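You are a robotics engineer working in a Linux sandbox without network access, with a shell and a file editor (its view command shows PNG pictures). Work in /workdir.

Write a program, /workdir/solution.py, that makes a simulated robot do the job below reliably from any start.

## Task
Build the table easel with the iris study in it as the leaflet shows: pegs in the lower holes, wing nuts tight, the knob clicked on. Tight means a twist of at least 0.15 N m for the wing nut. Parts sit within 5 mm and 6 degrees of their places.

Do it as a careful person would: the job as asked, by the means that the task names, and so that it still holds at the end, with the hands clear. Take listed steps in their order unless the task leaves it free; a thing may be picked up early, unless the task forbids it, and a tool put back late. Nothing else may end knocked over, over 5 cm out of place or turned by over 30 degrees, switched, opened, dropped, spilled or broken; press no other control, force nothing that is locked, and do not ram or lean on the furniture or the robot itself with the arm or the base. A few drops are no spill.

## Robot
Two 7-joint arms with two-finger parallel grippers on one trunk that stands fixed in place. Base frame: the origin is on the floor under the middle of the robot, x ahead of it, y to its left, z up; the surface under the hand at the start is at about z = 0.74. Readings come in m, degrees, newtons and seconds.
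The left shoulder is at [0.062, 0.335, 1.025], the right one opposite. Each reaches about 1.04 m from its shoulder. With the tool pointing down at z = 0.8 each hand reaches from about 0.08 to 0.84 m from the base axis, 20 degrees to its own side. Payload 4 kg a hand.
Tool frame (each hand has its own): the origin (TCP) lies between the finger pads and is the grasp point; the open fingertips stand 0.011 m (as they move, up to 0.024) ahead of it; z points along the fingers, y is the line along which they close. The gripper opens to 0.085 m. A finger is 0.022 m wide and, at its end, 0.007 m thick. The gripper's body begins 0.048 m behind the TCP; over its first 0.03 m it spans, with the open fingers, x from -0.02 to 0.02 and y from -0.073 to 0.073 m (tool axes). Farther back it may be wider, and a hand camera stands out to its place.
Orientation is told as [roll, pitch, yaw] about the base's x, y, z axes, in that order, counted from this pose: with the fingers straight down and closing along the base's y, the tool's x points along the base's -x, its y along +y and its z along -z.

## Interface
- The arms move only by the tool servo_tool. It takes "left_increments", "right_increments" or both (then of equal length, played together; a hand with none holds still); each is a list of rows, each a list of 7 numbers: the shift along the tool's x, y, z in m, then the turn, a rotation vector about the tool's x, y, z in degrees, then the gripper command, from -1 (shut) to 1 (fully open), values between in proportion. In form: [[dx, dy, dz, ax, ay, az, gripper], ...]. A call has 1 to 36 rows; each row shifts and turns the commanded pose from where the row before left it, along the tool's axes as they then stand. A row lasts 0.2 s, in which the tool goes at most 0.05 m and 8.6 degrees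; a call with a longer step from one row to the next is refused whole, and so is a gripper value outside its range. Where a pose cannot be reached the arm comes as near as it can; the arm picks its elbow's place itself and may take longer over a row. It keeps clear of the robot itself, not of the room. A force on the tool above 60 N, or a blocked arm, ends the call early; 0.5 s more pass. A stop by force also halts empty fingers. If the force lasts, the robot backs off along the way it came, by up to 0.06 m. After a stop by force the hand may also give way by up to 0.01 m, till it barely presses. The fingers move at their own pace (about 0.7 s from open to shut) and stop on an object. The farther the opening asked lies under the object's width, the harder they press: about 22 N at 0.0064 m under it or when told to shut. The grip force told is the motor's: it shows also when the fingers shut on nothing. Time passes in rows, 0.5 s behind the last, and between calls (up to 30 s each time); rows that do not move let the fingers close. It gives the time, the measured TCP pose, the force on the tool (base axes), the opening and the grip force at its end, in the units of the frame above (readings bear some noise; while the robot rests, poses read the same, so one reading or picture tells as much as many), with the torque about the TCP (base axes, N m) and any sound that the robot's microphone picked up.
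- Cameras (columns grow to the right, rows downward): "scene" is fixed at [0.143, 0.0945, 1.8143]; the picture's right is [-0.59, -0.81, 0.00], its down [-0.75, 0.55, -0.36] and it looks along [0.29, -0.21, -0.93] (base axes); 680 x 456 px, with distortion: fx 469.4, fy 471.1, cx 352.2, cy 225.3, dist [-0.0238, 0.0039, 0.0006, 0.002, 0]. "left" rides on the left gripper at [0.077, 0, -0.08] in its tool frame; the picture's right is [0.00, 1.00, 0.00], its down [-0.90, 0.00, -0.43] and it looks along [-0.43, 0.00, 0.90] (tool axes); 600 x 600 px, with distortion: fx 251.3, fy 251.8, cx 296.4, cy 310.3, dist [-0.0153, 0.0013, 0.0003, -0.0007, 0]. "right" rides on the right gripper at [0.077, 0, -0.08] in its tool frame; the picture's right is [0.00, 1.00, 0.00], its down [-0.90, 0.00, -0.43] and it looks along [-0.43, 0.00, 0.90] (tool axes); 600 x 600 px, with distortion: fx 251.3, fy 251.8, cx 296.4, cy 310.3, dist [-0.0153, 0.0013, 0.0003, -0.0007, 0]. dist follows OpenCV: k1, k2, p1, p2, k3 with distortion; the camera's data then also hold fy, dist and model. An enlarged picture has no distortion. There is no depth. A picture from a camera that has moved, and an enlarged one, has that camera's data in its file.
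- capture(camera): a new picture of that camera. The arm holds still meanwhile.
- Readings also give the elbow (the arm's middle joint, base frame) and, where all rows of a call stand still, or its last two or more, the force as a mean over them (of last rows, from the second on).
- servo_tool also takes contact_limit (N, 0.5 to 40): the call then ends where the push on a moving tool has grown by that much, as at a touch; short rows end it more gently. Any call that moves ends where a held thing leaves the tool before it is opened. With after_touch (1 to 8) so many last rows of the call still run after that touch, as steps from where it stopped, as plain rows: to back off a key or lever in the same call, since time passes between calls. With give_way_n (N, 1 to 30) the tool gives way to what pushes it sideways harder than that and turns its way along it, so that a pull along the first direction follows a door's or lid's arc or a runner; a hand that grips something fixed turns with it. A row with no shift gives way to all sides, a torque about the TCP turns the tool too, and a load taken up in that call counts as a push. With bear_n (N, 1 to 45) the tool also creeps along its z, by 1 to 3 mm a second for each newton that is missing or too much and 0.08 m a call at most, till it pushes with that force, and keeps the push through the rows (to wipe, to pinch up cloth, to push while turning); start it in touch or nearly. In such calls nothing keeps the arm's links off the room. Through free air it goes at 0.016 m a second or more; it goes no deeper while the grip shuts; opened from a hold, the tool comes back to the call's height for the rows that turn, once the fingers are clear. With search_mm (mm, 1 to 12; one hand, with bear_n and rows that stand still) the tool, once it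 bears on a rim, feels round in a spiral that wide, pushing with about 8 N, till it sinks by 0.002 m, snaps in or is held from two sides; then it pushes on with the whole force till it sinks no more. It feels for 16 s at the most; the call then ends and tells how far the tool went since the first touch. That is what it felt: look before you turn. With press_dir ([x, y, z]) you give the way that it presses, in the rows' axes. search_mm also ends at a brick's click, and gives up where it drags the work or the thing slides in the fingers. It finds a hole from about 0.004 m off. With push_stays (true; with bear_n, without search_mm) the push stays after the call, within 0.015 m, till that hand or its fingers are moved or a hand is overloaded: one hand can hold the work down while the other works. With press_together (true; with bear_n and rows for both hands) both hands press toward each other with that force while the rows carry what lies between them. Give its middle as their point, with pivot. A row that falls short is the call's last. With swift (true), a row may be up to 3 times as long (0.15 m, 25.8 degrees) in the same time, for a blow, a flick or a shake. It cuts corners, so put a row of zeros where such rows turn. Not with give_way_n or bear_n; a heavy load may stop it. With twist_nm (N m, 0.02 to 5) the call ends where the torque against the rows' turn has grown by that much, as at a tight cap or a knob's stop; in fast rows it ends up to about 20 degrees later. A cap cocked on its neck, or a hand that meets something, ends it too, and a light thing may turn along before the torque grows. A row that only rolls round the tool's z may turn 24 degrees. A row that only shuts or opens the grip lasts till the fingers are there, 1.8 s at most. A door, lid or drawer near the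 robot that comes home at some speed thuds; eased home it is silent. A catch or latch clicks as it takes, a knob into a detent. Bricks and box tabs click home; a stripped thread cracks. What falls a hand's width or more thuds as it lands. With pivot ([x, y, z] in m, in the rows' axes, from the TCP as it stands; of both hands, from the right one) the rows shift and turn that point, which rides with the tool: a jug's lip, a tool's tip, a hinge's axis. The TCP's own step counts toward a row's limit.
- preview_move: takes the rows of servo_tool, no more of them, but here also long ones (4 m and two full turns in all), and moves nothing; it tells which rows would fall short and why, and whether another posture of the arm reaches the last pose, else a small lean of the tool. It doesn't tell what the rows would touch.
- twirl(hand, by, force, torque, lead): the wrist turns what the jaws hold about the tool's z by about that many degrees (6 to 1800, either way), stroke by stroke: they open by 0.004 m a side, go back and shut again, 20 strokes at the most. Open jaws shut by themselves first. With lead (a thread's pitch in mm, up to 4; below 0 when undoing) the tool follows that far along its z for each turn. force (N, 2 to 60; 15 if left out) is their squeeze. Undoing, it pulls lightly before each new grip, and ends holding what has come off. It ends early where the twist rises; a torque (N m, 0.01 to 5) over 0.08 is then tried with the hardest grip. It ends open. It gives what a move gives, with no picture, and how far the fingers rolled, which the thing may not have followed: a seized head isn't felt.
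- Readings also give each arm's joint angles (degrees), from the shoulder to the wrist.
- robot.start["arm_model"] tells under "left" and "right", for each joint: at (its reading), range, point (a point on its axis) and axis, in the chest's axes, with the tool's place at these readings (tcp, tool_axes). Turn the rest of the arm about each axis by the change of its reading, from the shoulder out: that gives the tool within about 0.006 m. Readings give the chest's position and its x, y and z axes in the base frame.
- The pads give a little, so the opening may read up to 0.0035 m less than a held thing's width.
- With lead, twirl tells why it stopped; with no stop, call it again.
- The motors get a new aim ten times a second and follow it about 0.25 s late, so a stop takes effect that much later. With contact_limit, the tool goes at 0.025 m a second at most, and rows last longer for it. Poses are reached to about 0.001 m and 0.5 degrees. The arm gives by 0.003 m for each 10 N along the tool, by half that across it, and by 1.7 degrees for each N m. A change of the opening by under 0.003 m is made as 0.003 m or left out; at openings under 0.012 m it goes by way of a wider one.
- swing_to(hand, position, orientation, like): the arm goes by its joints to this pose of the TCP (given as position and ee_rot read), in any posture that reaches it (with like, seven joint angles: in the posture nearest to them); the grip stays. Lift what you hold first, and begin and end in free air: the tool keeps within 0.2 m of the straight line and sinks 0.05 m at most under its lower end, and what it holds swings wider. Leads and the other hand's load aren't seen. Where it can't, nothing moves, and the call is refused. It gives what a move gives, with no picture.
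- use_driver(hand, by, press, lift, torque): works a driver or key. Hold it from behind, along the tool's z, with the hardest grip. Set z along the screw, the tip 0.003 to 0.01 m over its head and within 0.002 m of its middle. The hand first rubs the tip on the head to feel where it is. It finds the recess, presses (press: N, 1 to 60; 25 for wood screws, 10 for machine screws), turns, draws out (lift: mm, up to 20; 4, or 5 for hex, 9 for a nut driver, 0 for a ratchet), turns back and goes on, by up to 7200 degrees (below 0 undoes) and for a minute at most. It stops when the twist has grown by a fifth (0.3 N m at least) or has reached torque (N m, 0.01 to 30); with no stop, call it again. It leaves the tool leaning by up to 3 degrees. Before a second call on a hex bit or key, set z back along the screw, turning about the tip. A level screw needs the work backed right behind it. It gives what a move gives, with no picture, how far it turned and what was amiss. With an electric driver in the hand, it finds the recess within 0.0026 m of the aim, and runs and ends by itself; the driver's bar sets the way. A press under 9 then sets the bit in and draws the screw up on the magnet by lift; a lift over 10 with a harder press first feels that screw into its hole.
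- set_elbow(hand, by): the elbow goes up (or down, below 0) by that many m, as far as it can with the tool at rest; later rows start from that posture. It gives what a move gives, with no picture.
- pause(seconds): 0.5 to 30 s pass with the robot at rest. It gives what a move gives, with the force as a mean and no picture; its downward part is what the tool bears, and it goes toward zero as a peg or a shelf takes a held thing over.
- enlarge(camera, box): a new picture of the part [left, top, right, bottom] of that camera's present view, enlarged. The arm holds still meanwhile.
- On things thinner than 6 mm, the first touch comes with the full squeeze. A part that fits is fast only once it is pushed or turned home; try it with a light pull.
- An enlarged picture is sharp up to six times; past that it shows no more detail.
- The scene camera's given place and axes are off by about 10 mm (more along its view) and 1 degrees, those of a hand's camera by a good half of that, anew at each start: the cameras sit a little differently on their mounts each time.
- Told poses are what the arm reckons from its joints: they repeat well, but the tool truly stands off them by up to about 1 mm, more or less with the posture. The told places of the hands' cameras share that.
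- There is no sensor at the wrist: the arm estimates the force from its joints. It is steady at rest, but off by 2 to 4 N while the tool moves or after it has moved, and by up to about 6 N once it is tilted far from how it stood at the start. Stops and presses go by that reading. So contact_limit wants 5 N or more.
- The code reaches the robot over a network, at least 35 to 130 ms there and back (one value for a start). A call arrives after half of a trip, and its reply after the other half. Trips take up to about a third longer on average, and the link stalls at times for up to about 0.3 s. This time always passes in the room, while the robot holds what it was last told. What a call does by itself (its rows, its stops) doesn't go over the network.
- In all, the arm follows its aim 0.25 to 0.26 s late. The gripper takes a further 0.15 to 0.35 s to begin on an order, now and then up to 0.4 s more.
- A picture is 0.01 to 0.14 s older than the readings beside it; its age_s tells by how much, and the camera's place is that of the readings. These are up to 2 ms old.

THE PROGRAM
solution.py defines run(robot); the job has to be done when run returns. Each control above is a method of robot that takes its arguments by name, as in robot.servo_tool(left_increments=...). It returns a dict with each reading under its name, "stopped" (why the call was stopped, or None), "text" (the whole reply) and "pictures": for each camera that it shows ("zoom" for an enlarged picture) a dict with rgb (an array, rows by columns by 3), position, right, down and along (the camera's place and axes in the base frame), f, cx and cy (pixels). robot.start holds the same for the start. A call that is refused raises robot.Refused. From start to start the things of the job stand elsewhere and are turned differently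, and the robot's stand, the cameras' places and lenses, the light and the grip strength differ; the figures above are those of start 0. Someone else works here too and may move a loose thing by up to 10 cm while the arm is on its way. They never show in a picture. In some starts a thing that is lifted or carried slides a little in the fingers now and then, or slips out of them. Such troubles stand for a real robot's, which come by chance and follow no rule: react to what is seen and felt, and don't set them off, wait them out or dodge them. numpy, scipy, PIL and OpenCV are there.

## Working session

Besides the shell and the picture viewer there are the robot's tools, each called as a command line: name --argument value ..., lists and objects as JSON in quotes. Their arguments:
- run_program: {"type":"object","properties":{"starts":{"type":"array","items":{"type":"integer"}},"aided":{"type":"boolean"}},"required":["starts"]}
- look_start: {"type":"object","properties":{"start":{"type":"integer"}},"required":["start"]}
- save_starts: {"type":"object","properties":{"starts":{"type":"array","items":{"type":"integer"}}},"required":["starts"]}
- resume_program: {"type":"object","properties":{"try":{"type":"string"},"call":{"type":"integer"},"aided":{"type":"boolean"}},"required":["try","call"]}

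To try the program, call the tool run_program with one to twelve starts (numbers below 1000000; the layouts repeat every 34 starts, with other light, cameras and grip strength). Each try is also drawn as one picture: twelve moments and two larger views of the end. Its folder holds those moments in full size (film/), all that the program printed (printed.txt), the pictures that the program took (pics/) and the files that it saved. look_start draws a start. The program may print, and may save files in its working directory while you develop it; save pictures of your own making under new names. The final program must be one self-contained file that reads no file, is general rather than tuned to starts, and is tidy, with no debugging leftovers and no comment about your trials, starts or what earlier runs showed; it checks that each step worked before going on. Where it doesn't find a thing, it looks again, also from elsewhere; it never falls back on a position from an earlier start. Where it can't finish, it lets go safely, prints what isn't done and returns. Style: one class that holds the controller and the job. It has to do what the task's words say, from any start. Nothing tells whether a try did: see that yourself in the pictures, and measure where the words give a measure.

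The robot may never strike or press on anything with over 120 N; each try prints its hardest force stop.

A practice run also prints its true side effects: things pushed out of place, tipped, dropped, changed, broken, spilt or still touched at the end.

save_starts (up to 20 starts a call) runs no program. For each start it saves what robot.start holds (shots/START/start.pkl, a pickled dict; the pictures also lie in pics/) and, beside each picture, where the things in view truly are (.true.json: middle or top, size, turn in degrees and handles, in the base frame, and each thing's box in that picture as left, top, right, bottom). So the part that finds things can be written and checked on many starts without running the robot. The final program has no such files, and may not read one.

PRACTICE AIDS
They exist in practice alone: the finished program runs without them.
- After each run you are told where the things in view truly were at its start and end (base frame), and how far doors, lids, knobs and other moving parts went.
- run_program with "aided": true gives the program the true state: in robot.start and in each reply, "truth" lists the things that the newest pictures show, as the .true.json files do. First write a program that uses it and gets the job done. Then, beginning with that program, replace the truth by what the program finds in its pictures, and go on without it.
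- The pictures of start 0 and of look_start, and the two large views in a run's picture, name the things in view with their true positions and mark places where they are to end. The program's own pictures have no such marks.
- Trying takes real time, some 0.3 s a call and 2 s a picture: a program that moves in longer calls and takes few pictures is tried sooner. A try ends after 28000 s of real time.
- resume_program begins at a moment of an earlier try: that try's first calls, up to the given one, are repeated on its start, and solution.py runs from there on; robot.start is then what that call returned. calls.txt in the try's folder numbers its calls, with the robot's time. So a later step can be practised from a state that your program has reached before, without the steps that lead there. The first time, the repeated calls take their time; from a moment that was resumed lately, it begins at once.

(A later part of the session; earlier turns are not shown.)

```bash
cd /workdir && ls -la . src dev runs && cat src/a_geom.py
```

```text
.:
total 56
drwxr-xr-x  8 agent agent  4096 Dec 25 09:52 .
drwxr-xr-x 22 root  root   4096 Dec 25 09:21 ..
drwxr-xr-x  2 agent agent  4096 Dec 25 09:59 dev
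drwxr-xr-x  2 agent agent  4096 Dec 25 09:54 pics
drwxr-xr-x 12 agent agent  4096 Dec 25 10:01 runs
drwxr-xr-x 38 agent agent  4096 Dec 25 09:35 shots
-rw-r--r--  1 agent agent 18680 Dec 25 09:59 solution.py
drwxr-xr-x  2 agent agent  4096 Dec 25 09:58 src
drwxr-xr-x  3 agent agent  4096 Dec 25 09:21 start0

dev:
total 60
drwxr-xr-x 2 agent agent 4096 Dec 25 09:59 .
drwxr-xr-x 8 agent agent 4096 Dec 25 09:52 ..
-rw-r--r-- 1 agent agent 3097 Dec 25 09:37 base.py
-rw-r--r-- 1 agent agent 3409 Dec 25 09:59 exp1.py
-rw-r--r-- 1 agent agent 8437 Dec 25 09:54 meas.pkl
-rw-r--r-- 1 agent agent 1444 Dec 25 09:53 measure.py
-rw-r--r-- 1 agent agent 4244 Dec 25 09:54 measure2.py
-rw-r--r-- 1 agent agent  607 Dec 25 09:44 mont.py
-rw-r--r-- 1 agent agent 1618 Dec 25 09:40 plotlay.py
-rw-r--r-- 1 agent agent 2877 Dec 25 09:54 shapes_p.py
-rw-r--r-- 1 agent agent 1338 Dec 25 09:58 t_arm.py
-rw-r--r-- 1 agent agent  241 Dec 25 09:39 truth.py

runs:
total 48
drwxr-xr-x 12 agent agent 4096 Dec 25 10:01 .
drwxr-xr-x  8 agent agent 4096 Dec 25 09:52 ..
drwxr-xr-x  3 agent agent 4096 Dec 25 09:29 002_start1
drwxr-xr-x  4 agent agent 4096 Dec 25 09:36 004_start1
drwxr-xr-x  4 agent agent 4096 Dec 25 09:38 005_start0
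drwxr-xr-x  4 agent agent 4096 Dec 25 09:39 006_start0
drwxr-xr-x  4 agent agent 4096 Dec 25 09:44 007_start0
drwxr-xr-x  4 agent agent 4096 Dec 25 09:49 008_start0
drwxr-xr-x  4 agent agent 4096 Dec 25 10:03 009_start17
drwxr-xr-x  4 agent agent 4096 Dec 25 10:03 009_start18
drwxr-xr-x  4 agent agent 4096 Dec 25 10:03 009_start2
drwxr-xr-x  4 agent agent 4096 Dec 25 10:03 009_start33

src:
total 36
drwxr-xr-x 2 agent agent  4096 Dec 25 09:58 .
drwxr-xr-x 8 agent agent  4096 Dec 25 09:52 ..
-rw-r--r-- 1 agent agent  7294 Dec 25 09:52 a_geom.py
-rw-r--r-- 1 agent agent  7977 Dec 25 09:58 b_arm.py
-rw-r--r-- 1 agent agent 10082 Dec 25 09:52 c_vision.py
"""Builds the table easel with the iris study in it, step by step as the leaflet shows.

Every part is known by its shape. The shapes are fitted to the pictures to tell where the
parts lie, how they sit in the fingers and where they have to go. Poses are 4 x 4 matrices,
lengths are in metres (in the drawings of the parts in millimetres), angles in degrees.
"""
import itertools
from types import SimpleNamespace as Record

import cv2
import numpy as np
from scipy import ndimage
from scipy.spatial.transform import Rotation

MM = 0.001
UP = np.array([0.0, 0.0, 1.0])


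# ---------------------------------------------------------------- poses

def unit(v):
    v = np.asarray(v, float)
    return v / np.maximum(np.linalg.norm(v, axis=-1, keepdims=True), 1e-12)


def frame(rotation=None, position=(0, 0, 0)):
    pose = np.eye(4)
    if rotation is not None:
        pose[:3, :3] = rotation
    pose[:3, 3] = position
    return pose


def shift(x=0.0, y=0.0, z=0.0):
    return frame(None, (x, y, z))


def turn(axis, angle):
    axis = np.eye(3)['xyz'.index(axis)] if isinstance(axis, str) else unit(axis)
    return frame(cv2.Rodrigues(axis * np.radians(angle))[0])


def nudge(six):
    """The pose of a small shift and a rotation vector (radians)."""
    return frame(cv2.Rodrigues(np.asarray(six[3:], float))[0], six[:3])


def inverse(pose):
    return frame(pose[:3, :3].T, -pose[:3, :3].T @ pose[:3, 3])


def apply(pose, points):
    return np.asarray(points, float) @ pose[:3, :3].T + pose[:3, 3]


def rotation_vector(rotation):
    return Rotation.from_matrix(rotation).as_rotvec()


def apart(a, b):
    """Distance and angle between two poses."""
    return (float(np.linalg.norm(a[:3, 3] - b[:3, 3])),
            float(np.degrees(np.linalg.norm(rotation_vector(a[:3, :3].T @ b[:3, :3])))))


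def between(a, b, share):
    spin = rotation_vector(a[:3, :3].T @ b[:3, :3]) * share
    return frame(a[:3, :3] @ cv2.Rodrigues(spin)[0], a[:3, 3] + share * (b[:3, 3] - a[:3, 3]))


def moved(pose, offset):
    return frame(pose[:3, :3], pose[:3, 3] + offset)


def about(point, motion):
    """The motion, carried out about a point."""
    return shift(*point) @ motion @ shift(*(-np.asarray(point)))


def heading(v):
    return float(np.degrees(np.arctan2(v[1], v[0])))


FINGERS_DOWN = np.diag([-1.0, 1.0, -1.0])


def pose_from_reading(position, angles):
    return frame(Rotation.from_euler('xyz', angles, degrees=True).as_matrix() @ FINGERS_DOWN, position)


def angles_of(pose):
    m = pose[:3, :3] @ FINGERS_DOWN
    pitch = np.arctan2(-m[2, 0], np.hypot(m[0, 0], m[1, 0]))
    if np.hypot(m[0, 0], m[1, 0]) < 1e-6:
        return np.degrees([0.0, pitch, np.arctan2(-m[0, 1], m[1, 1])]).tolist()
    return np.degrees([np.arctan2(m[2, 1], m[2, 2]), pitch, np.arctan2(m[1, 0], m[0, 0])]).tolist()


# ---------------------------------------------------------------- shapes

def block(x, y, z):
    """A box by its extents in mm; a single number is a width about the middle."""
    return np.array([(-e / 2, e / 2) if np.isscalar(e) else e for e in (x, y, z)], float) * MM


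def carve(blocks, cuts):
    """The solid boxes and the edges (start, end, two face normals, convex) of blocks less cuts."""
    grid = [np.unique(np.round([b[a] for b in (*blocks, *cuts)], 9)) for a in range(3)]
    middles = np.stack(np.meshgrid(*[(g[1:] + g[:-1]) / 2 for g in grid], indexing='ij'), -1)
    filled = np.zeros(middles.shape[:3], bool)
    for group, value in ((blocks, True), (cuts, False)):
        for b in group:
            filled[((middles > b[:, 0]) & (middles < b[:, 1])).all(-1)] = value
    edges = []
    for a in range(3):
        b, c = (a + 1) % 3, (a + 2) % 3
        cells = np.pad(filled.transpose(a, b, c), ((0, 0), (1, 1), (1, 1)))
        for j, k in itertools.product(range(len(grid[b])), range(len(grid[c]))):
            at = 0
            for quad, run in itertools.groupby(tuple(q.ravel()) for q in cells[:, j:j + 2, k:k + 2]):
                length = len(list(run))
                if sum(quad) % 2:
                    convex = sum(quad) == 1
                    odd = np.array(divmod(quad.index(convex), 2)) * 2 - 1
                    ends = np.zeros((2, 3))
                    ends[:, a], ends[:, b], ends[:, c] = grid[a][[at, at + length]], grid[b][j], grid[c][k]
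                    sign = -1 if convex else 1
                    edges.append((*ends, sign * odd[0] * np.eye(3)[b], sign * odd[1] * np.eye(3)[c], convex))
                at += length
    solids, left = [], filled.copy()
    while left.any():
        low = np.argwhere(left)[0]
        high = low + 1
        for a, grow in itertools.product((2, 1, 0), (1, -1)):
            while True:
                trial = np.array([low, high])
                trial[int(grow > 0), a] += grow
                if trial.min() < 0 or trial[1, a] > filled.shape[a] or not filled[tuple(map(slice, *trial))].all():
                    break
                low, high = trial
        left[tuple(map(slice, low, high))] = False
        solids.append([(grid[a][low[a]], grid[a][high[a]]) for a in range(3)])
    return [np.array(s) for s in solids], edges


def ring(centre, axis, radius, cap, hole=False, convex=True, sides=32):
    """The edges of a circle (mm) about an axis; cap tells which way its flat face looks."""
    e = np.roll(np.eye(3), -axis, 0)
    angles = np.arange(2 * sides + 1) * np.pi / sides
    out = np.cos(angles)[:, None] * e[1] + np.sin(angles)[:, None] * e[2]
    points = (np.array(centre) + out * radius / np.cos(np.pi / sides)) * MM
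    return [(points[i], points[i + 2], cap * e[0], out[i + 1] * (-1 if hole else 1), convex)
            for i in range(0, 2 * sides, 2)]


def plate(outline, thickness):
    """The edges of a counter-clockwise outline in the x-z plane (mm) that is so thick along y."""
    edges = []
    for (x0, z0), (x1, z1) in zip(outline, outline[1:]):
        out = unit([z1 - z0, 0, x0 - x1])
        for side in (-1, 1):
            y = side * thickness / 2
            edges.append((np.array([x0, y, z0]) * MM, np.array([x1, y, z1]) * MM, np.array([0, side, 0]), out, True))
    return edges


def shape(blocks=(), cuts=(), rods=(), lines=(), extra=(), fillet=0.0):
    """A shape of carved blocks, upright rods (x, y, from z, to z, radius), more edges and more boxes."""
    solids, edges = carve(blocks, cuts) if blocks else ([], [])
    radii = [fillet * MM * e[4] for e in edges] + [0.0] * len(lines)
    edges = edges + list(lines)
    rods = np.array(rods, float).reshape(-1, 5) * MM
    around = [np.array([(x - r, x + r), (y - r, y + r), (z0, z1)]) for x, y, z0, z1, r in rods]
    inside = [b.mean(1, keepdims=True) + (b - b.mean(1, keepdims=True)) * [[0.72], [0.72], [1]] for b in around]
    hull = np.array([*blocks, *around, *extra])
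    start, end, first, second, convex = (np.array([e[i] for e in edges]) for i in range(5))
    bounds = np.stack([hull[:, :, 0].min(0), hull[:, :, 1].max(0)], 1)
    return Record(start=start, end=end, first=first.astype(float), second=second.astype(float), convex=convex,
                  radius=np.array(radii), rods=rods, solids=np.array(solids + inside), hull=hull,
                  bounds=bounds, middle=bounds.mean(1))


def corners(box):
    return np.array(list(itertools.product(*box)))
```

```bash
cd /workdir && cat src/b_arm.py src/c_vision.py
```

```text
# ---------------------------------------------------------------- the arms

def spins(axis, angles):
    """Rotation matrices about y or z, for an array of angles in radians."""
    c, s, zero, one = np.cos(angles), np.sin(angles), np.zeros_like(angles), np.ones_like(angles)
    rows = (c, zero, s, zero, one, zero, -s, zero, c) if axis == 'y' else (c, -s, zero, s, c, zero, zero, zero, one)
    return np.stack(rows, -1).reshape(np.shape(angles) + (3, 3))


def make_arm(model, chest):
    """The arm's measures when it stands straight up, its joints turning about z and y by turns."""
    back, points, axes = np.eye(4), [], []
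    for at, point, axis in zip(model['at'], model['point'], model['axis']):
        points.append(apply(back, point))
        axes.append(back[:3, :3] @ axis)
        back = about(points[-1], turn(axes[-1], -at)) @ back
    tool = back @ frame(np.array(model['tool_axes']).T, model['tcp'])
    tool[:3, :3] = np.round(tool[:3, :3])
    return Record(shoulder=chest + (points[0][0], points[0][1], points[1][2]), range=np.array(model['range'], float),
                  signs=np.sign([a[2 - i % 2] for i, a in enumerate(axes)]), tool=tool[:3, :3],
                  offsets=(points[2][1] - points[0][1], points[4][1] - points[2][1]),
                  lengths=(points[3][2] - points[1][2], points[5][2] - points[3][2], tool[2, 3] - points[5][2]))


def forward(arm, joints):
    """Tool poses, elbows and wrists for an array of joint angles."""
    q = np.radians(np.asarray(joints, float) * arm.signs)
    upper = spins('z', q[..., 0]) @ spins('y', q[..., 1])
    rolled = upper @ spins('z', q[..., 2])
    fore = rolled @ spins('y', q[..., 3])
    hand = fore @ spins('z', q[..., 4]) @ spins('y', q[..., 5]) @ spins('z', q[..., 6])
    elbow = arm.shoulder + upper @ (0, arm.offsets[0], arm.lengths[0])
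    wrist = elbow + rolled[..., 1] * arm.offsets[1] + fore[..., 2] * arm.lengths[1]
    pose = np.zeros(q.shape[:-1] + (4, 4))
    pose[..., :3, :3], pose[..., :3, 3], pose[..., 3, 3] = hand @ arm.tool, wrist + hand[..., 2] * arm.lengths[2], 1
    return pose, elbow, wrist


ARM_ROLLS = np.arange(-135.0, 136.0, 15.0)


def postures(arm, poses, rolls=ARM_ROLLS):
    """Joint angles [pose, posture, joint] for each roll of the upper arm and both ways of the wrist; NaN if none."""
    (a, b), (upper, fore, hand) = arm.offsets, arm.lengths
    to = (poses[:, :3, 3] - poses[:, :3, 2] * hand - arm.shoulder)[:, None]
    q3 = np.radians(rolls * arm.signs[2])[None] + np.zeros((len(poses), 1))
    c3, s3 = np.cos(q3), np.sin(q3)
    with np.errstate(invalid='ignore'):
        rest = (to ** 2).sum(2) - a * a - b * b - upper ** 2 - fore ** 2 - 2 * a * b * c3
        q4 = np.arctan2(a * s3, upper) + arm.signs[3] * np.arccos(rest / (2 * fore * np.hypot(upper, a * s3)))
        x, y = fore * np.sin(q4) * c3 - b * s3, a + fore * np.sin(q4) * s3 + b * c3
        z = upper + fore * np.cos(q4)
        q2 = np.arccos(to[..., 2] / np.hypot(x, z)) - np.arctan2(x, z)
    q1 = np.arctan2(to[..., 1], to[..., 0]) - np.arctan2(y, np.cos(q2) * x + np.sin(q2) * z)
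    base = spins('z', q1) @ spins('y', q2) @ spins('z', q3) @ spins('y', q4)
    m = base.swapaxes(-1, -2) @ (poses[:, None, :3, :3] @ arm.tool.T)
    q5, q7 = np.arctan2(m[..., 1, 2], m[..., 0, 2]), np.arctan2(m[..., 2, 1], -m[..., 2, 0])
    q6 = np.arccos(np.clip(m[..., 2, 2], -1, 1))
    q = np.concatenate([np.stack([q1, q2, q3, q4, q5, q6, q7], -1),
                        np.stack([q1, q2, q3, q4, q5 + np.pi, -q6, q7 + np.pi], -1)], 1)
    return (np.degrees(q) * arm.signs + 180) % 360 - 180


def strain(arm, joints):
    """What a posture costs: little with the elbow up and the joints far from their ends, infinite beyond them."""
    q = np.nan_to_num(joints)
    room = np.minimum(q - arm.range[:, 0], arm.range[:, 1] - q)
    elbow = forward(arm, q)[1]
    inward = (arm.shoulder[1] - elbow[..., 1]) * np.sign(arm.shoulder[1])
    cost = ((np.maximum(25 - room, 0) / 20) ** 2).sum(-1) + (np.maximum(35 - q[..., 3], 0) / 20) ** 2
    cost += (np.maximum(25 - np.abs(q[..., 5]), 0) / 15) ** 2 + (np.maximum(15 - np.abs(q[..., 1]), 0) / 15) ** 2
    cost += (q[..., 2] / 110) ** 2 + 0.3 * (q[..., 5] < 0) + (np.maximum(inward - 0.22, 0) / 0.1) ** 2
    cost += (np.maximum(arm.shoulder[2] + 0.08 - elbow[..., 2], 0) / 0.1) ** 2
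    usable = np.isfinite(joints).all(-1) & (room > 4).all(-1) & (q[..., 3] > 12) & (np.abs(q[..., 0]) < 130)
    return np.where(usable, cost, np.inf)


# ---------------------------------------------------------------- keeping clear

def fingertip(opening):
    """How far the fingertips stand ahead of the TCP."""
    return 0.0243 - 0.057 + np.sqrt(0.057 ** 2 - (opening / 2 - 0.005) ** 2)


def hand_boxes(opening):
    """The hand in its tool frame: the pads, the fingers' backs, knuckles and links, the body and the camera."""
    half, tip = opening / 2 / MM, fingertip(opening) / MM
    finger = [(22, (half, half + 7), (tip - 38, tip)), (17, (half + 7, half + 14), (tip - 38, tip - 6)),
              (38, (half + 1, half + 33), (tip - 58, tip - 38)), (38, (min(half + 1, 20), 70 + half / 7), (-93, -40))]
    return np.array([block(x, sorted((side * y[0], side * y[1])), z) for x, y, z in finger for side in (-1, 1)]
                    + [block(42, 86, (-104, -47)), block(78, 78, (-255, -100)), block((-56, -30), 36, (-124, -83)),
                       block((63, 102), 36, (-120, -79)), block((35, 70), 14, (-130, -100)),
                       block((30, 80), 92, (-175, -136))])


def placed(boxes, poses):
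    """Boxes at each of the poses as [pose, box, 5, 3]: three axes, the middle and the half sizes."""
    poses = np.reshape(poses, (-1, 4, 4))
    out = np.empty((len(poses), len(boxes), 5, 3))
    out[:, :, :3] = poses[:, None, :3, :3].swapaxes(-1, -2)
    out[:, :, 3] = boxes.mean(2) @ poses[:, :3, :3].swapaxes(-1, -2) + poses[:, None, :3, 3]
    out[:, :, 4] = (boxes[:, :, 1] - boxes[:, :, 0]) / 2
    return out


def link_boxes(arm, joints):
    """Boxes round the upper arm, the forearm and the wrist, for each posture."""
    pose, elbow, wrist = forward(arm, np.reshape(joints, (-1, 7)))
    ends = [np.broadcast_to(arm.shoulder, elbow.shape), elbow, wrist, wrist + 0.05 * pose[:, :3, 2]]
    out = np.empty((len(pose), 3, 5, 3))
    for i, radius in enumerate((0.06, 0.052, 0.058)):
        along = unit(ends[i + 1] - ends[i])
        side = unit(np.cross(along, (0.01, 0.02, 1.0)))
        out[:, i, 0], out[:, i, 1], out[:, i, 2] = side, np.cross(along, side), along
        out[:, i, 3], out[:, i, 4] = (ends[i] + ends[i + 1]) / 2, radius
        out[:, i, 4, 2] = np.linalg.norm(ends[i + 1] - ends[i], axis=1) / 2 + 0.05
    return out


def clearance(movers, fixed, far=0.05):
    """For each set of moving boxes, a lower bound of its distance to the fixed boxes; below 0 where they overlap."""
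    least = np.full(len(movers), far)
    if not len(fixed):
        return least
    radius = np.linalg.norm(movers[..., 4, :], axis=-1)
    local = (movers[..., 3, :].reshape(-1, 3) @ fixed[:, :3].reshape(-1, 3).T).reshape(radius.shape + (-1, 3))
    outside = np.maximum(np.abs(local - np.einsum('nij,nj->ni', fixed[:, :3], fixed[:, 3])) - fixed[:, 4], 0)
    k, m, n = np.nonzero((outside ** 2).sum(-1) < (radius[..., None] + far) ** 2)
    a, b = movers[k, m], fixed[n]
    axes = np.concatenate([a[:, :3], b[:, :3], np.cross(a[:, :3, None], b[:, None, :3]).reshape(-1, 9, 3)], 1)
    length = np.linalg.norm(axes, axis=2)
    gap = np.abs(axes @ (a[:, 3] - b[:, 3])[..., None])
    for box in (a, b):
        gap = gap - np.abs(axes @ box[:, :3].swapaxes(1, 2)) @ box[:, 4, :, None]
    np.minimum.at(least, k, np.where(length > 1e-3, gap[..., 0] / np.maximum(length, 1e-3), -1).max(1, initial=-1))
    return least


def lowest(movers):
    """The height of the lowest corner of each set of boxes."""
    return (movers[..., 3, 2] - (np.abs(movers[..., :3, 2]) * movers[..., 4, :]).sum(-1)).min(-1)


# ---------------------------------------------------------------- pictures

def make_view(picture, camera):
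    """A picture without distortion, with its camera's told pose."""
    image = picture['rgb']
    f, centre = float(picture['f']), np.array([picture['cx'], picture['cy']], float)
    if picture.get('dist') is not None:
        lens = np.array([[f, 0, centre[0]], [0, picture.get('fy', f), centre[1]], [0, 0, 1]])
        ideal = np.array([[f, 0, centre[0]], [0, f, centre[1]], [0, 0, 1]])
        image = cv2.undistort(image, lens, np.asarray(picture['dist'], float), None, ideal)
    axes = np.stack([picture['right'], picture['down'], picture['along']], 1)
    told = frame(Rotation.from_matrix(axes).as_matrix(), picture['position'])
    return Record(camera=camera, image=image, f=f, centre=centre, told=told, pose=told,
                  size=np.array(image.shape[1::-1]), blockers=[])


def pixels(view, seen):
    """Pixels of points that are given in the camera's frame."""
    return view.centre + view.f * seen[..., :2] / np.maximum(seen[..., 2:], 1e-3)


def project(view, points):
    return pixels(view, apply(inverse(view.pose), points))


def on_plane(view, uv, height):
    uv = np.asarray(uv, float)
    rays = np.concatenate([(uv - view.centre) / view.f, np.ones(uv.shape[:-1] + (1,))], -1) @ view.pose[:3, :3].T
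    return view.pose[:3, 3] + rays * ((height - view.pose[2, 3]) / np.minimum(rays[..., 2:], -1e-6))


def hidden(points, eye, boxes, slack):
    """Whether any of the boxes, made smaller by slack, lies between each point and the eye."""
    if not len(boxes) or not len(points):
        return np.zeros(len(points), bool)
    way = eye - points
    way = np.where(np.abs(way) < 1e-9, 1e-9, way)[:, None]
    a = (boxes[:, :, 0] + slack - points[:, None]) / way
    b = (boxes[:, :, 1] - slack - points[:, None]) / way
    enter, leave = np.minimum(a, b).max(2), np.maximum(a, b).min(2)
    return ((enter < leave) & (leave > 0) & (enter < 1)).any(1)


def edge_table(form, eye):
    """The shape's edges and the outlines of its rods as seen from the eye, fillets allowed for."""
    start, end, first, second = form.start, form.end, form.first, form.second
    sight = unit(eye - (start + end) / 2)
    a, b = (first * sight).sum(1), (second * sight).sum(1)
    facing = np.where(form.convex, np.maximum(a, b) > 0.03, np.minimum(a, b) > 0.03)
    outline = form.convex & (np.minimum(a, b) <= 0)
    out = unit(np.cross(end - start, sight))
    out *= np.sign((out * (first + second)).sum(1))[:, None]
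    offset = form.radius[:, None] * (np.where(outline[:, None], out, unit(first + second)) - first - second)
    start, end = start + offset, end + offset
    for x, y, z0, z1, radius in form.rods:
        to = (eye - (x, y, 0)) * (1, 1, 0)
        near = min(radius / max(np.linalg.norm(to), 1e-6), 1.0)
        for side in (-1, 1):
            normal = near * unit(to) + side * np.sqrt(1 - near ** 2) * np.cross(UP, unit(to))
            start = np.vstack([start, (x, y, z0) + radius * normal])
            end = np.vstack([end, (x, y, z1) + radius * normal])
            facing, outline, out = np.append(facing, near < 0.5), np.append(outline, True), np.vstack([out, normal])
    return start, end, facing, outline, out


def edge_samples(view, form, pose, others=(), gap=7.0):
    """Points on the edges of a shape that the view shows; others are (boxes, pose, slack) in the way."""
    to_camera = inverse(view.pose) @ pose
    eye = inverse(to_camera)[:3, 3]
    start, end, facing, outline, out = edge_table(form, eye)
    depth = np.maximum(np.minimum(apply(to_camera, start)[:, 2], apply(to_camera, end)[:, 2]), 0.05)
    across = np.linalg.norm(np.cross(end - start, unit(eye - (start + end) / 2)), axis=1)
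    spread = np.cumsum(np.minimum(view.f * across / depth / gap, 150) * facing)
    count = np.diff(np.floor(spread + 0.5), prepend=0).astype(int)
    edge = np.repeat(np.arange(len(start)), count)
    share = (np.arange(len(edge)) - np.repeat(np.cumsum(count) - count, count) + 0.5) / np.maximum(count[edge], 1)
    points = start[edge] + share[:, None] * (end - start)[edge]
    seen = apply(to_camera, points)
    uv = pixels(view, seen)
    keep = (seen[:, 2] > 0.02) & (uv > 4).all(1) & (uv < view.size - 5).all(1)
    keep[keep] = ~hidden(points[keep] + 0.0015 * unit(eye - points[keep]), eye, form.solids,
                         0.0001 + 0.4 * form.radius.max())
    for boxes, place, slack in (*others, *view.blockers):
        into = inverse(place) @ pose
        keep[keep] = ~hidden(apply(into, points[keep]), apply(into, eye), boxes, slack)
    edge, points, uv = edge[keep], points[keep], uv[keep]
    along = unit(pixels(view, apply(to_camera, points + 1e-4 * unit(end - start)[edge])) - uv)
    normal = along[:, ::-1] * (1, -1)
    normal *= np.where(((pixels(view, apply(to_camera, points + 1e-4 * out[edge])) - uv) * normal).sum(1) < 0,
                       -1, 1)[:, None]
    return Record(points=points, uv=uv, normal=normal, edge=edge, share=share[keep], outline=outline[edge])


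def slopes(view):
    """The picture's gradients along its columns and rows, with the dark tones stretched."""
    if not hasattr(view, 'slopes'):
        image = cv2.GaussianBlur(view.image.astype(np.float32), (0, 0), 0.7)
        image = 255 * ((image + 12) / 267) ** 0.75
        view.slopes = [cv2.Scharr(image, cv2.CV_32F, *d, scale=1 / 32) for d in ((1, 0), (0, 1))]
    return view.slopes


def edge_profiles(view, samples, reach):
    """How strong an edge the picture shows at each step across each sample."""
    steps = np.arange(-reach - 1, reach + 2)
    along = samples.normal[:, ::-1] * (-1, 1)
    total = np.zeros((2, len(along), len(steps), 3), np.float32)
    for side in (-1.5, 0, 1.5):
        at = ((samples.uv + side * along)[:, None] + steps[:, None] * samples.normal[:, None]).astype(np.float32)
        for k, slope in enumerate(slopes(view)):
            total[k] += cv2.remap(slope, at[..., 0], at[..., 1], cv2.INTER_LINEAR) / 3
    across, lengthwise = (np.linalg.norm(total[0] * d[:, None, :1] + total[1] * d[:, None, 1:], axis=2)
                          for d in (samples.normal, along))
    return steps, across, lengthwise


def edge_matches(view, samples, reach, keep=3):
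    """For each sample the offsets and strengths of the best picture edges within reach pixels."""
    steps, across, lengthwise = edge_profiles(view, samples, reach)
    before, here, after = across[:, :-2], across[:, 1:-1], across[:, 2:]
    peak = (here > before) & (here >= after) & (here > 2.5) & (here > 2 * lengthwise[:, 1:-1])
    offset = steps[1:-1] + 0.5 * (before - after) / np.minimum(before - 2 * here + after, -1e-6) * peak
    strength = peak * here / (here + 8)
    best = np.argsort(-strength * np.exp(-0.5 * (offset / reach) ** 2), 1)[:, :keep]
    return np.take_along_axis(offset, best, 1), np.take_along_axis(strength, best, 1)


def fit(arrange, spread, reaches, others=lambda key, view: ()):
    """Fits numbers with the given spreads, so that the shapes' edges lie on the pictures' edges.

    arrange(numbers) lists (key, view, camera pose, shape, pose). reaches are the search widths,
    in pixels, of the rounds. The result holds the numbers, their uncertainty and, for each
    listed sight, the number of samples and the share of them that found an edge.
    """
    spread = np.asarray(spread, float)
    numbers, information, support = np.zeros(len(spread)), np.eye(len(spread)), []

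    def in_camera(x):
        return [inverse(camera) @ pose for _, _, camera, _, pose in arrange(x * spread)]

    for reach in reaches:
        sights, now = arrange(numbers * spread), in_camera(numbers)
        probes = [in_camera(numbers + 1e-3 * e) for e in np.eye(len(spread))]
        rows, offsets, strengths, weights, owners = [], [], [], [], []
        for i, (key, view, camera, form, pose) in enumerate(sights):
            view.pose = camera
            samples = edge_samples(view, form, pose, others(key, view))
            if len(samples.uv) < 6:
                continue
            row = np.zeros((len(samples.uv), len(spread)))
            for k, probe in enumerate(probes):
                if np.abs(probe[i] - now[i]).max() > 1e-13:
                    row[:, k] = ((pixels(view, apply(probe[i], samples.points)) - samples.uv)
                                 * samples.normal).sum(1) / 1e-3
            offset, strength = edge_matches(view, samples, int(np.ceil(reach)))
            rows.append(row)
            offsets.append(offset)
            strengths.append(strength)
            weights.append(1 / (1 + np.bincount(samples.edge)[samples.edge] / 8))
            owners.append(np.full(len(row), i))
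        if not rows:
            support = [(0, 0.0)] * len(sights)
            break
        rows, offsets, strengths, weights, owners = map(np.concatenate, (rows, offsets, strengths, weights, owners))
        step = np.zeros(len(spread))
        for width in np.maximum(reach * np.array([0.6, 0.45, 0.35, 0.25, 0.2, 0.2]), 0.7):
            miss = offsets - (rows @ step)[:, None]
            belief = strengths / (1 + (miss / width) ** 2) ** 2
            pick = belief.argmax(1)[:, None]
            weight = weights * np.take_along_axis(belief, pick, 1)[:, 0] / width ** 2
            information = rows.T @ (rows * weight[:, None]) + np.eye(len(spread))
            step = np.linalg.solve(information, rows.T @ (weight * np.take_along_axis(offsets, pick, 1)[:, 0]) - numbers)
        numbers = numbers + step
        found = ((np.abs(offsets - (rows @ step)[:, None]) < 1.5) & (strengths > 0)).any(1)
        support = [(int((owners == i).sum()), float(found[owners == i].mean()) if (owners == i).any() else 0.0)
                   for i in range(len(sights))]
    cover = np.linalg.inv(information) * np.outer(spread, spread)
    count = sum(n for n, _ in support)
    return Record(numbers=numbers * spread, cover=cover, error=np.sqrt(np.diag(cover)), support=support, count=count,
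                  share=sum(n * s for n, s in support) / max(count, 1))
```

```bash
cd /workdir && cat dev/shapes_p.py dev/exp1.py dev/truth.py dev/measure.py dev/mont.py
```

```text
# parametric shapes for measuring
def hole(c,axis,r,cap): return ring(c,axis,r,cap,hole=True)
PAR={
'sole':(dict(L=210,W=50,H=28,nx=70,nw=30.6,nf=12,mx=24.8,my=10.8,mf=12,myo=0),
  lambda p:shape([block(p.L,p.W,(0,p.H))],[block((s*p.nx-p.nw/2,s*p.nx+p.nw/2),60,(p.nf,40)) for s in(-1,1)]+[block(p.mx,(p.myo-p.my/2,p.myo+p.my/2),(p.mf,40))])),
'foot':(dict(W=30,y0=-85,y1=75,h=20,H=52,b=72,nw=51,nh=12,m=19,mf=16,dy=-66,dr=4,dh=34,fil=.6),
  lambda p:shape([block(p.W,(p.y0,p.y1),(0,p.h)),block(p.W,p.b,(0,p.H))],[block(40,p.nw,(-1,p.nh)),block(p.m,p.m,(p.mf,60))],[(0,p.dy,p.h,p.dh-1,p.dr)],ring((0,p.dy,p.dh),2,p.dr-.7,1)+ring((0,p.dy,p.h),2,p.dr,1,convex=False),fillet=p.fil)),
'upright':(dict(W=18,D=18,L=178,h1=60,h2=86,r=4.4,sr=3,sl=23,fil=.6),
  lambda p:shape([block(p.W,p.D,(0,p.L))],[],[(0,0,p.L,p.L+p.sl,p.sr)],[e for z in(p.h1,p.h2) for s in(-1,1) for e in hole((0,s*p.D/2,z),1,p.r,s)]+ring((0,0,p.L+p.sl),2,p.sr-1,1),fillet=p.fil)),
'ledge':(dict(L=190,y0=-40,y1=18,H=16,ux=70,u=19.2,mx=25.6,my=11.6,gl=108,g0=-28,g1=-14.5,gf=5,fil=.3),
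  lambda p:shape([block(p.L,(p.y0,p.y1),(0,p.H))],[block((s*p.ux-p.u/2,s*p.ux+p.u/2),p.u,60) for s in(-1,1)]+[block(p.mx,p.my,60),block(p.gl,(p.g0,p.g1),(p.gf,30))],fillet=p.fil)),
'rail':(dict(L=176,W=29,H=12,ux=70,r=3.8,mx=25.6,my=11.6,myo=0,hy=0,fil=.3),
  lambda p:shape([block(p.L,p.W,(0,p.H))],[block(p.mx,(p.myo-p.my/2,p.myo+p.my/2),60)],[],[e for s in(-1,1) for z,c in((0,-1),(p.H,1)) for e in hole((s*p.ux,p.hy,z),2,p.r,c)],fillet=p.fil)),
'trough':(dict(L=176,W=34,H=16,ux=70,r=4.6,gl=116,gw=24,gf=4,fil=.3),
  lambda p:shape([block(p.L,p.W,(0,p.H))],[block(p.gl,p.gw,(p.gf,30))],[],[e for s in(-1,1) for z,c in((0,-1),(p.H,1)) for e in hole((s*p.ux,0,z),2,p.r,c)],fillet=p.fil)),
'mast':(dict(W=24,D=10,L=248,pr=3,pl=9,fil=.6),
  lambda p:shape([block(p.W,p.D,(0,p.L))],[],[(0,0,p.L,p.L+p.pl,p.pr)],ring((0,0,p.L+p.pl),2,p.pr-.5,1),fillet=p.fil)),
'clamp':(dict(W=52,y0=-35,y1=12,H=18,mx=25.4,my=11.4,g0=-28.5,g1=-13,gh=5,fil=.7),
  lambda p:shape([block(p.W,(p.y0,p.y1),(0,p.H))],[block(p.mx,p.my,60),block(60,(p.g0,p.g1),(-1,p.gh))],fillet=p.fil)),
'study':(dict(W=100,D=12,H=147,fil=.3),lambda p:shape([block(p.W,p.D,(0,p.H))],fillet=p.fil)),
'peg':(dict(R=7,r=4,hl=20,sl=17,c=1),
  lambda p:shape([],[],[(0,0,0,p.hl-p.c,p.R),(0,0,-p.sl+p.c,0,p.r)],ring((0,0,0),2,p.R,-1)+ring((0,0,p.hl),2,p.R-p.c,1)+ring((0,0,-p.sl),2,p.r-p.c,-1))),
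'knob':(dict(R=11,H=16,c=2),
  lambda p:shape([],[],[(0,0,0,p.H-p.c,p.R)],ring((0,0,0),2,p.R,-1)+ring((0,0,p.H-p.c),2,p.R,1))),
'nut':(dict(R=6.3,H=9.5,t=2.4,z0=2,x1=12,z1=4.5,x2=17,z2=13.5,x3=16,z3=18,x4=11,z4=18,z5=9.5),
  lambda p:shape([],[],[(0,0,0,p.H,p.R)],ring((0,0,0),2,p.R,-1)+ring((0,0,p.H),2,p.R,1)+[e for s in(1,-1) for e in plate([(s*x,z) for x,z in [(p.R,p.z0),(p.x1,p.z1),(p.x2,p.z2),(p.x3,p.z3),(p.x4,p.z4),(p.R-.3,p.z5)]][::s],p.t)],[block(34,2.4,(2,18))])),
}
import time,pickle
CAMERA=frame(Rotation.from_matrix(np.array([[0,1,0],[-0.902,0,-0.431],[-0.431,0,0.902]]).T).as_matrix(),(.077,0,-.08))
def run(robot):
    S={'last':robot.start}; log=[]; pics=[]
    arms={h:make_arm(robot.start['arm_model'][h],np.array(robot.start['chest position'])) for h in('left','right')}
    def do(n,**k):
        t=time.time(); t0=S['last']['time']; r=getattr(robot,n)(**k)
        if 'time' in r and 'left_position' in r: S['last']=r
        log.append((n,time.time()-t,S['last']['time']-t0)); return r
    def pose(h): return pose_from_reading(S['last'][h+'_position'],S['last'][h+'_ee_rot'])
    def swing(h,T):
        Q=postures(arms[h],T[None])[0]; c=strain(arms[h],Q)+np.abs(np.nan_to_num(Q)-S['last'][h+'_joint angles']).max(1)/200
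        if not np.isfinite(c).any(): print('no ik'); return False
        q=Q[c.argmin()]; q0=np.array(S['last'][h+'_joint angles'])
        try: r=do('swing_to',hand=h,position=T[:3,3].tolist(),orientation=angles_of(T),like=q.tolist())
        except robot.Refused as e: print('refused',e); return False
        print(h,'swing',np.abs(q-q0).max().round(),np.round(log[-1][1:],1),'dq',np.round(r[h+'_joint angles']-q,1),r['stopped']); return True
    def zoom(cam,box,tag):
        r=do('enlarge',camera=cam,box=[int(b) for b in box]); pics.append((tag,cam,r['pictures']['zoom'],None if cam=='scene' else pose(cam)))
    def cap(cam,tag):
        r=do('capture',camera=cam); pics.append((tag,cam,r['pictures'][cam],None if cam=='scene' else pose(cam)))
    swing('right',pose_from_reading([.36,-.48,1.12],[0,0,50]))
    swing('left',pose_from_reading([.34,.36,1.12],[0,0,-40]))
    for c in('scene','left','right'): cap(c,'park')
    for x in(0,300):
        for y in(0,201): zoom('scene',[x,y,x+379,y+254],'tile')
    for h,s in(('right',1),('left',-1)):
        for yaw,pitch in((40,0),(130,10),(210,0),(40,-30)):
            T=pose_from_reading([0,0,0],[0,pitch,s*yaw]); C=T@CAMERA
            d=C[:3,:3]@unit([0,-.3,1]); c=np.array([.5,-.04*s,.75])-d*(.32/-d[2])
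            T[:3,3]=c-C[:3,3]
            if swing(h,T): zoom(h,[120,50,480,410],'cal')
        if h=='right':
            T=pose_from_reading([.5,-.05,.97],[0,0,40]); swing(h,T); aim=T.copy()
            def go(d,n):
                nonlocal aim
                do('servo_tool',right_increments=[[*(aim[:3,:3].T@d/n),0,0,0,1]]*n); aim=moved(aim,d)
            for trial in range(2):
                off=np.zeros(3)
                for i in range(4):
                    go(np.array([0,0,-.008]),3); want=moved(T,[0,0,-.008]); e=pose(h)[:3,3]-want[:3,3]
                    print('prec',trial,i,np.round(e*1e3,1),np.round(apart(pose(h),want)[1],2),S['last']['right_force'])
                    go(np.array([-e[0],-e[1],.008]),1)
                go(np.array([0,0,-.008]),3); go(np.array([0,0,-.02]),10); print('deep',np.round((pose(h)[:3,3]-T[:3,3])*1e3,1))
                T=pose_from_reading([.5,-.05,.97],[0,-45,40]); swing(h,T); aim=T.copy()
            swing('right',pose_from_reading([.36,-.48,1.12],[0,0,50]))
    pickle.dump(pics,open('pics.pkl','wb'))
    for n in set(l[0] for l in log): print(n,len([l for l in log if l[0]==n]),np.sum([l[1:] for l in log if l[0]==n],0).round(1))
    t=time.time(); a=np.random.rand(600,600); [a@a for _ in range(20)]; print('cpu',time.time()-t)
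    import os; print(os.getcwd(),os.path.exists('/workdir/NOTES.md'),os.cpu_count())
import json
def things(s):
    t={}
    for c in ('scene','left','right'):
        for k in json.load(open(f'/workdir/shots/{s}/pics/000_{c}.true.json'))['things']:
            t[(k['name'],tuple(k['centre']))]=k
    return list(t.values())
import sys,pickle
for f in ('src/a_geom.py','src/c_vision.py','dev/shapes_p.py'): exec(open('/workdir/'+f).read())
from scipy.optimize import least_squares
out=pickle.load(open('/workdir/runs/007_start0/parts.pkl','rb'))
things={}
views=[]
for tag,k,pic,z,_ in out:
    things[tag[:-1]]=k
    hand='left' if (k['centre'][1]>.02 or 'iris' in k['name']) else 'right'
    v=make_view(z,hand); v.tag=tag; views.append(v)
forms={n:f(Record(**d)) for n,(d,f) in PAR.items()}
def kind(t): return t.rstrip('0123456789')
def truth_pose(n,k,form):
    R=turn('z',k['yaw'])
    if k['tilt']:
        R=R@(turn('y',-90) if n=='mast' else turn('x',-90 if n=='upright' else 90))
    T=R.copy(); T[:3,3]=np.array(k['centre'])-R[:3,:3]@form.middle
    return T
def draw(v,items,S=1):
    im=v.image[:,:,::-1].copy()
    if S!=1: im=cv2.resize(im,None,fx=S,fy=S,interpolation=cv2.INTER_CUBIC)
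    for form,T,oth in items:
        s=edge_samples(v,form,T,oth,gap=4)
        for u in s.uv: cv2.circle(im,tuple(np.round(((u+.5)*S-.5)*16).astype(int)),12,(0,255,0),-1,cv2.LINE_AA,4)
    return im
if __name__=='__main__':
    poses={t:truth_pose(kind(t),k,forms[kind(t)]) for t,k in things.items()}
    ims=[cv2.resize(draw(v,[(forms[kind(t)],T,()) for t,T in poses.items() if t==v.tag[:-1]]),(300,300),interpolation=cv2.INTER_AREA) for v in views if v.tag[-1]=='a']
    cv2.imwrite('/workdir/pics/m1.png',np.vstack([np.hstack(ims[i:i+4]) for i in range(0,16,4)]))
import sys,cv2,numpy as np,os
out=sys.argv[1]; cols=int(sys.argv[2]); S=int(sys.argv[3]); ims=[]
for f in sys.argv[4:]:
    im=cv2.imread(f); k=S/max(im.shape[:2]); im=cv2.resize(im,None,fx=k,fy=k,interpolation=cv2.INTER_AREA if k<1 else cv2.INTER_CUBIC)
    ims.append(im); cv2.putText(im,os.path.basename(f)[:-4],(4,16),0,.5,(0,255,255),1)
H=max(i.shape[0] for i in ims); W=max(i.shape[1] for i in ims)
ims=[cv2.copyMakeBorder(i,0,H-i.shape[0],0,W-i.shape[1],0) for i in ims]
while len(ims)%cols: ims.append(ims[0]*0)
cv2.imwrite(out,np.vstack([np.hstack(ims[i:i+cols]) for i in range(0,len(ims),cols)]))
```

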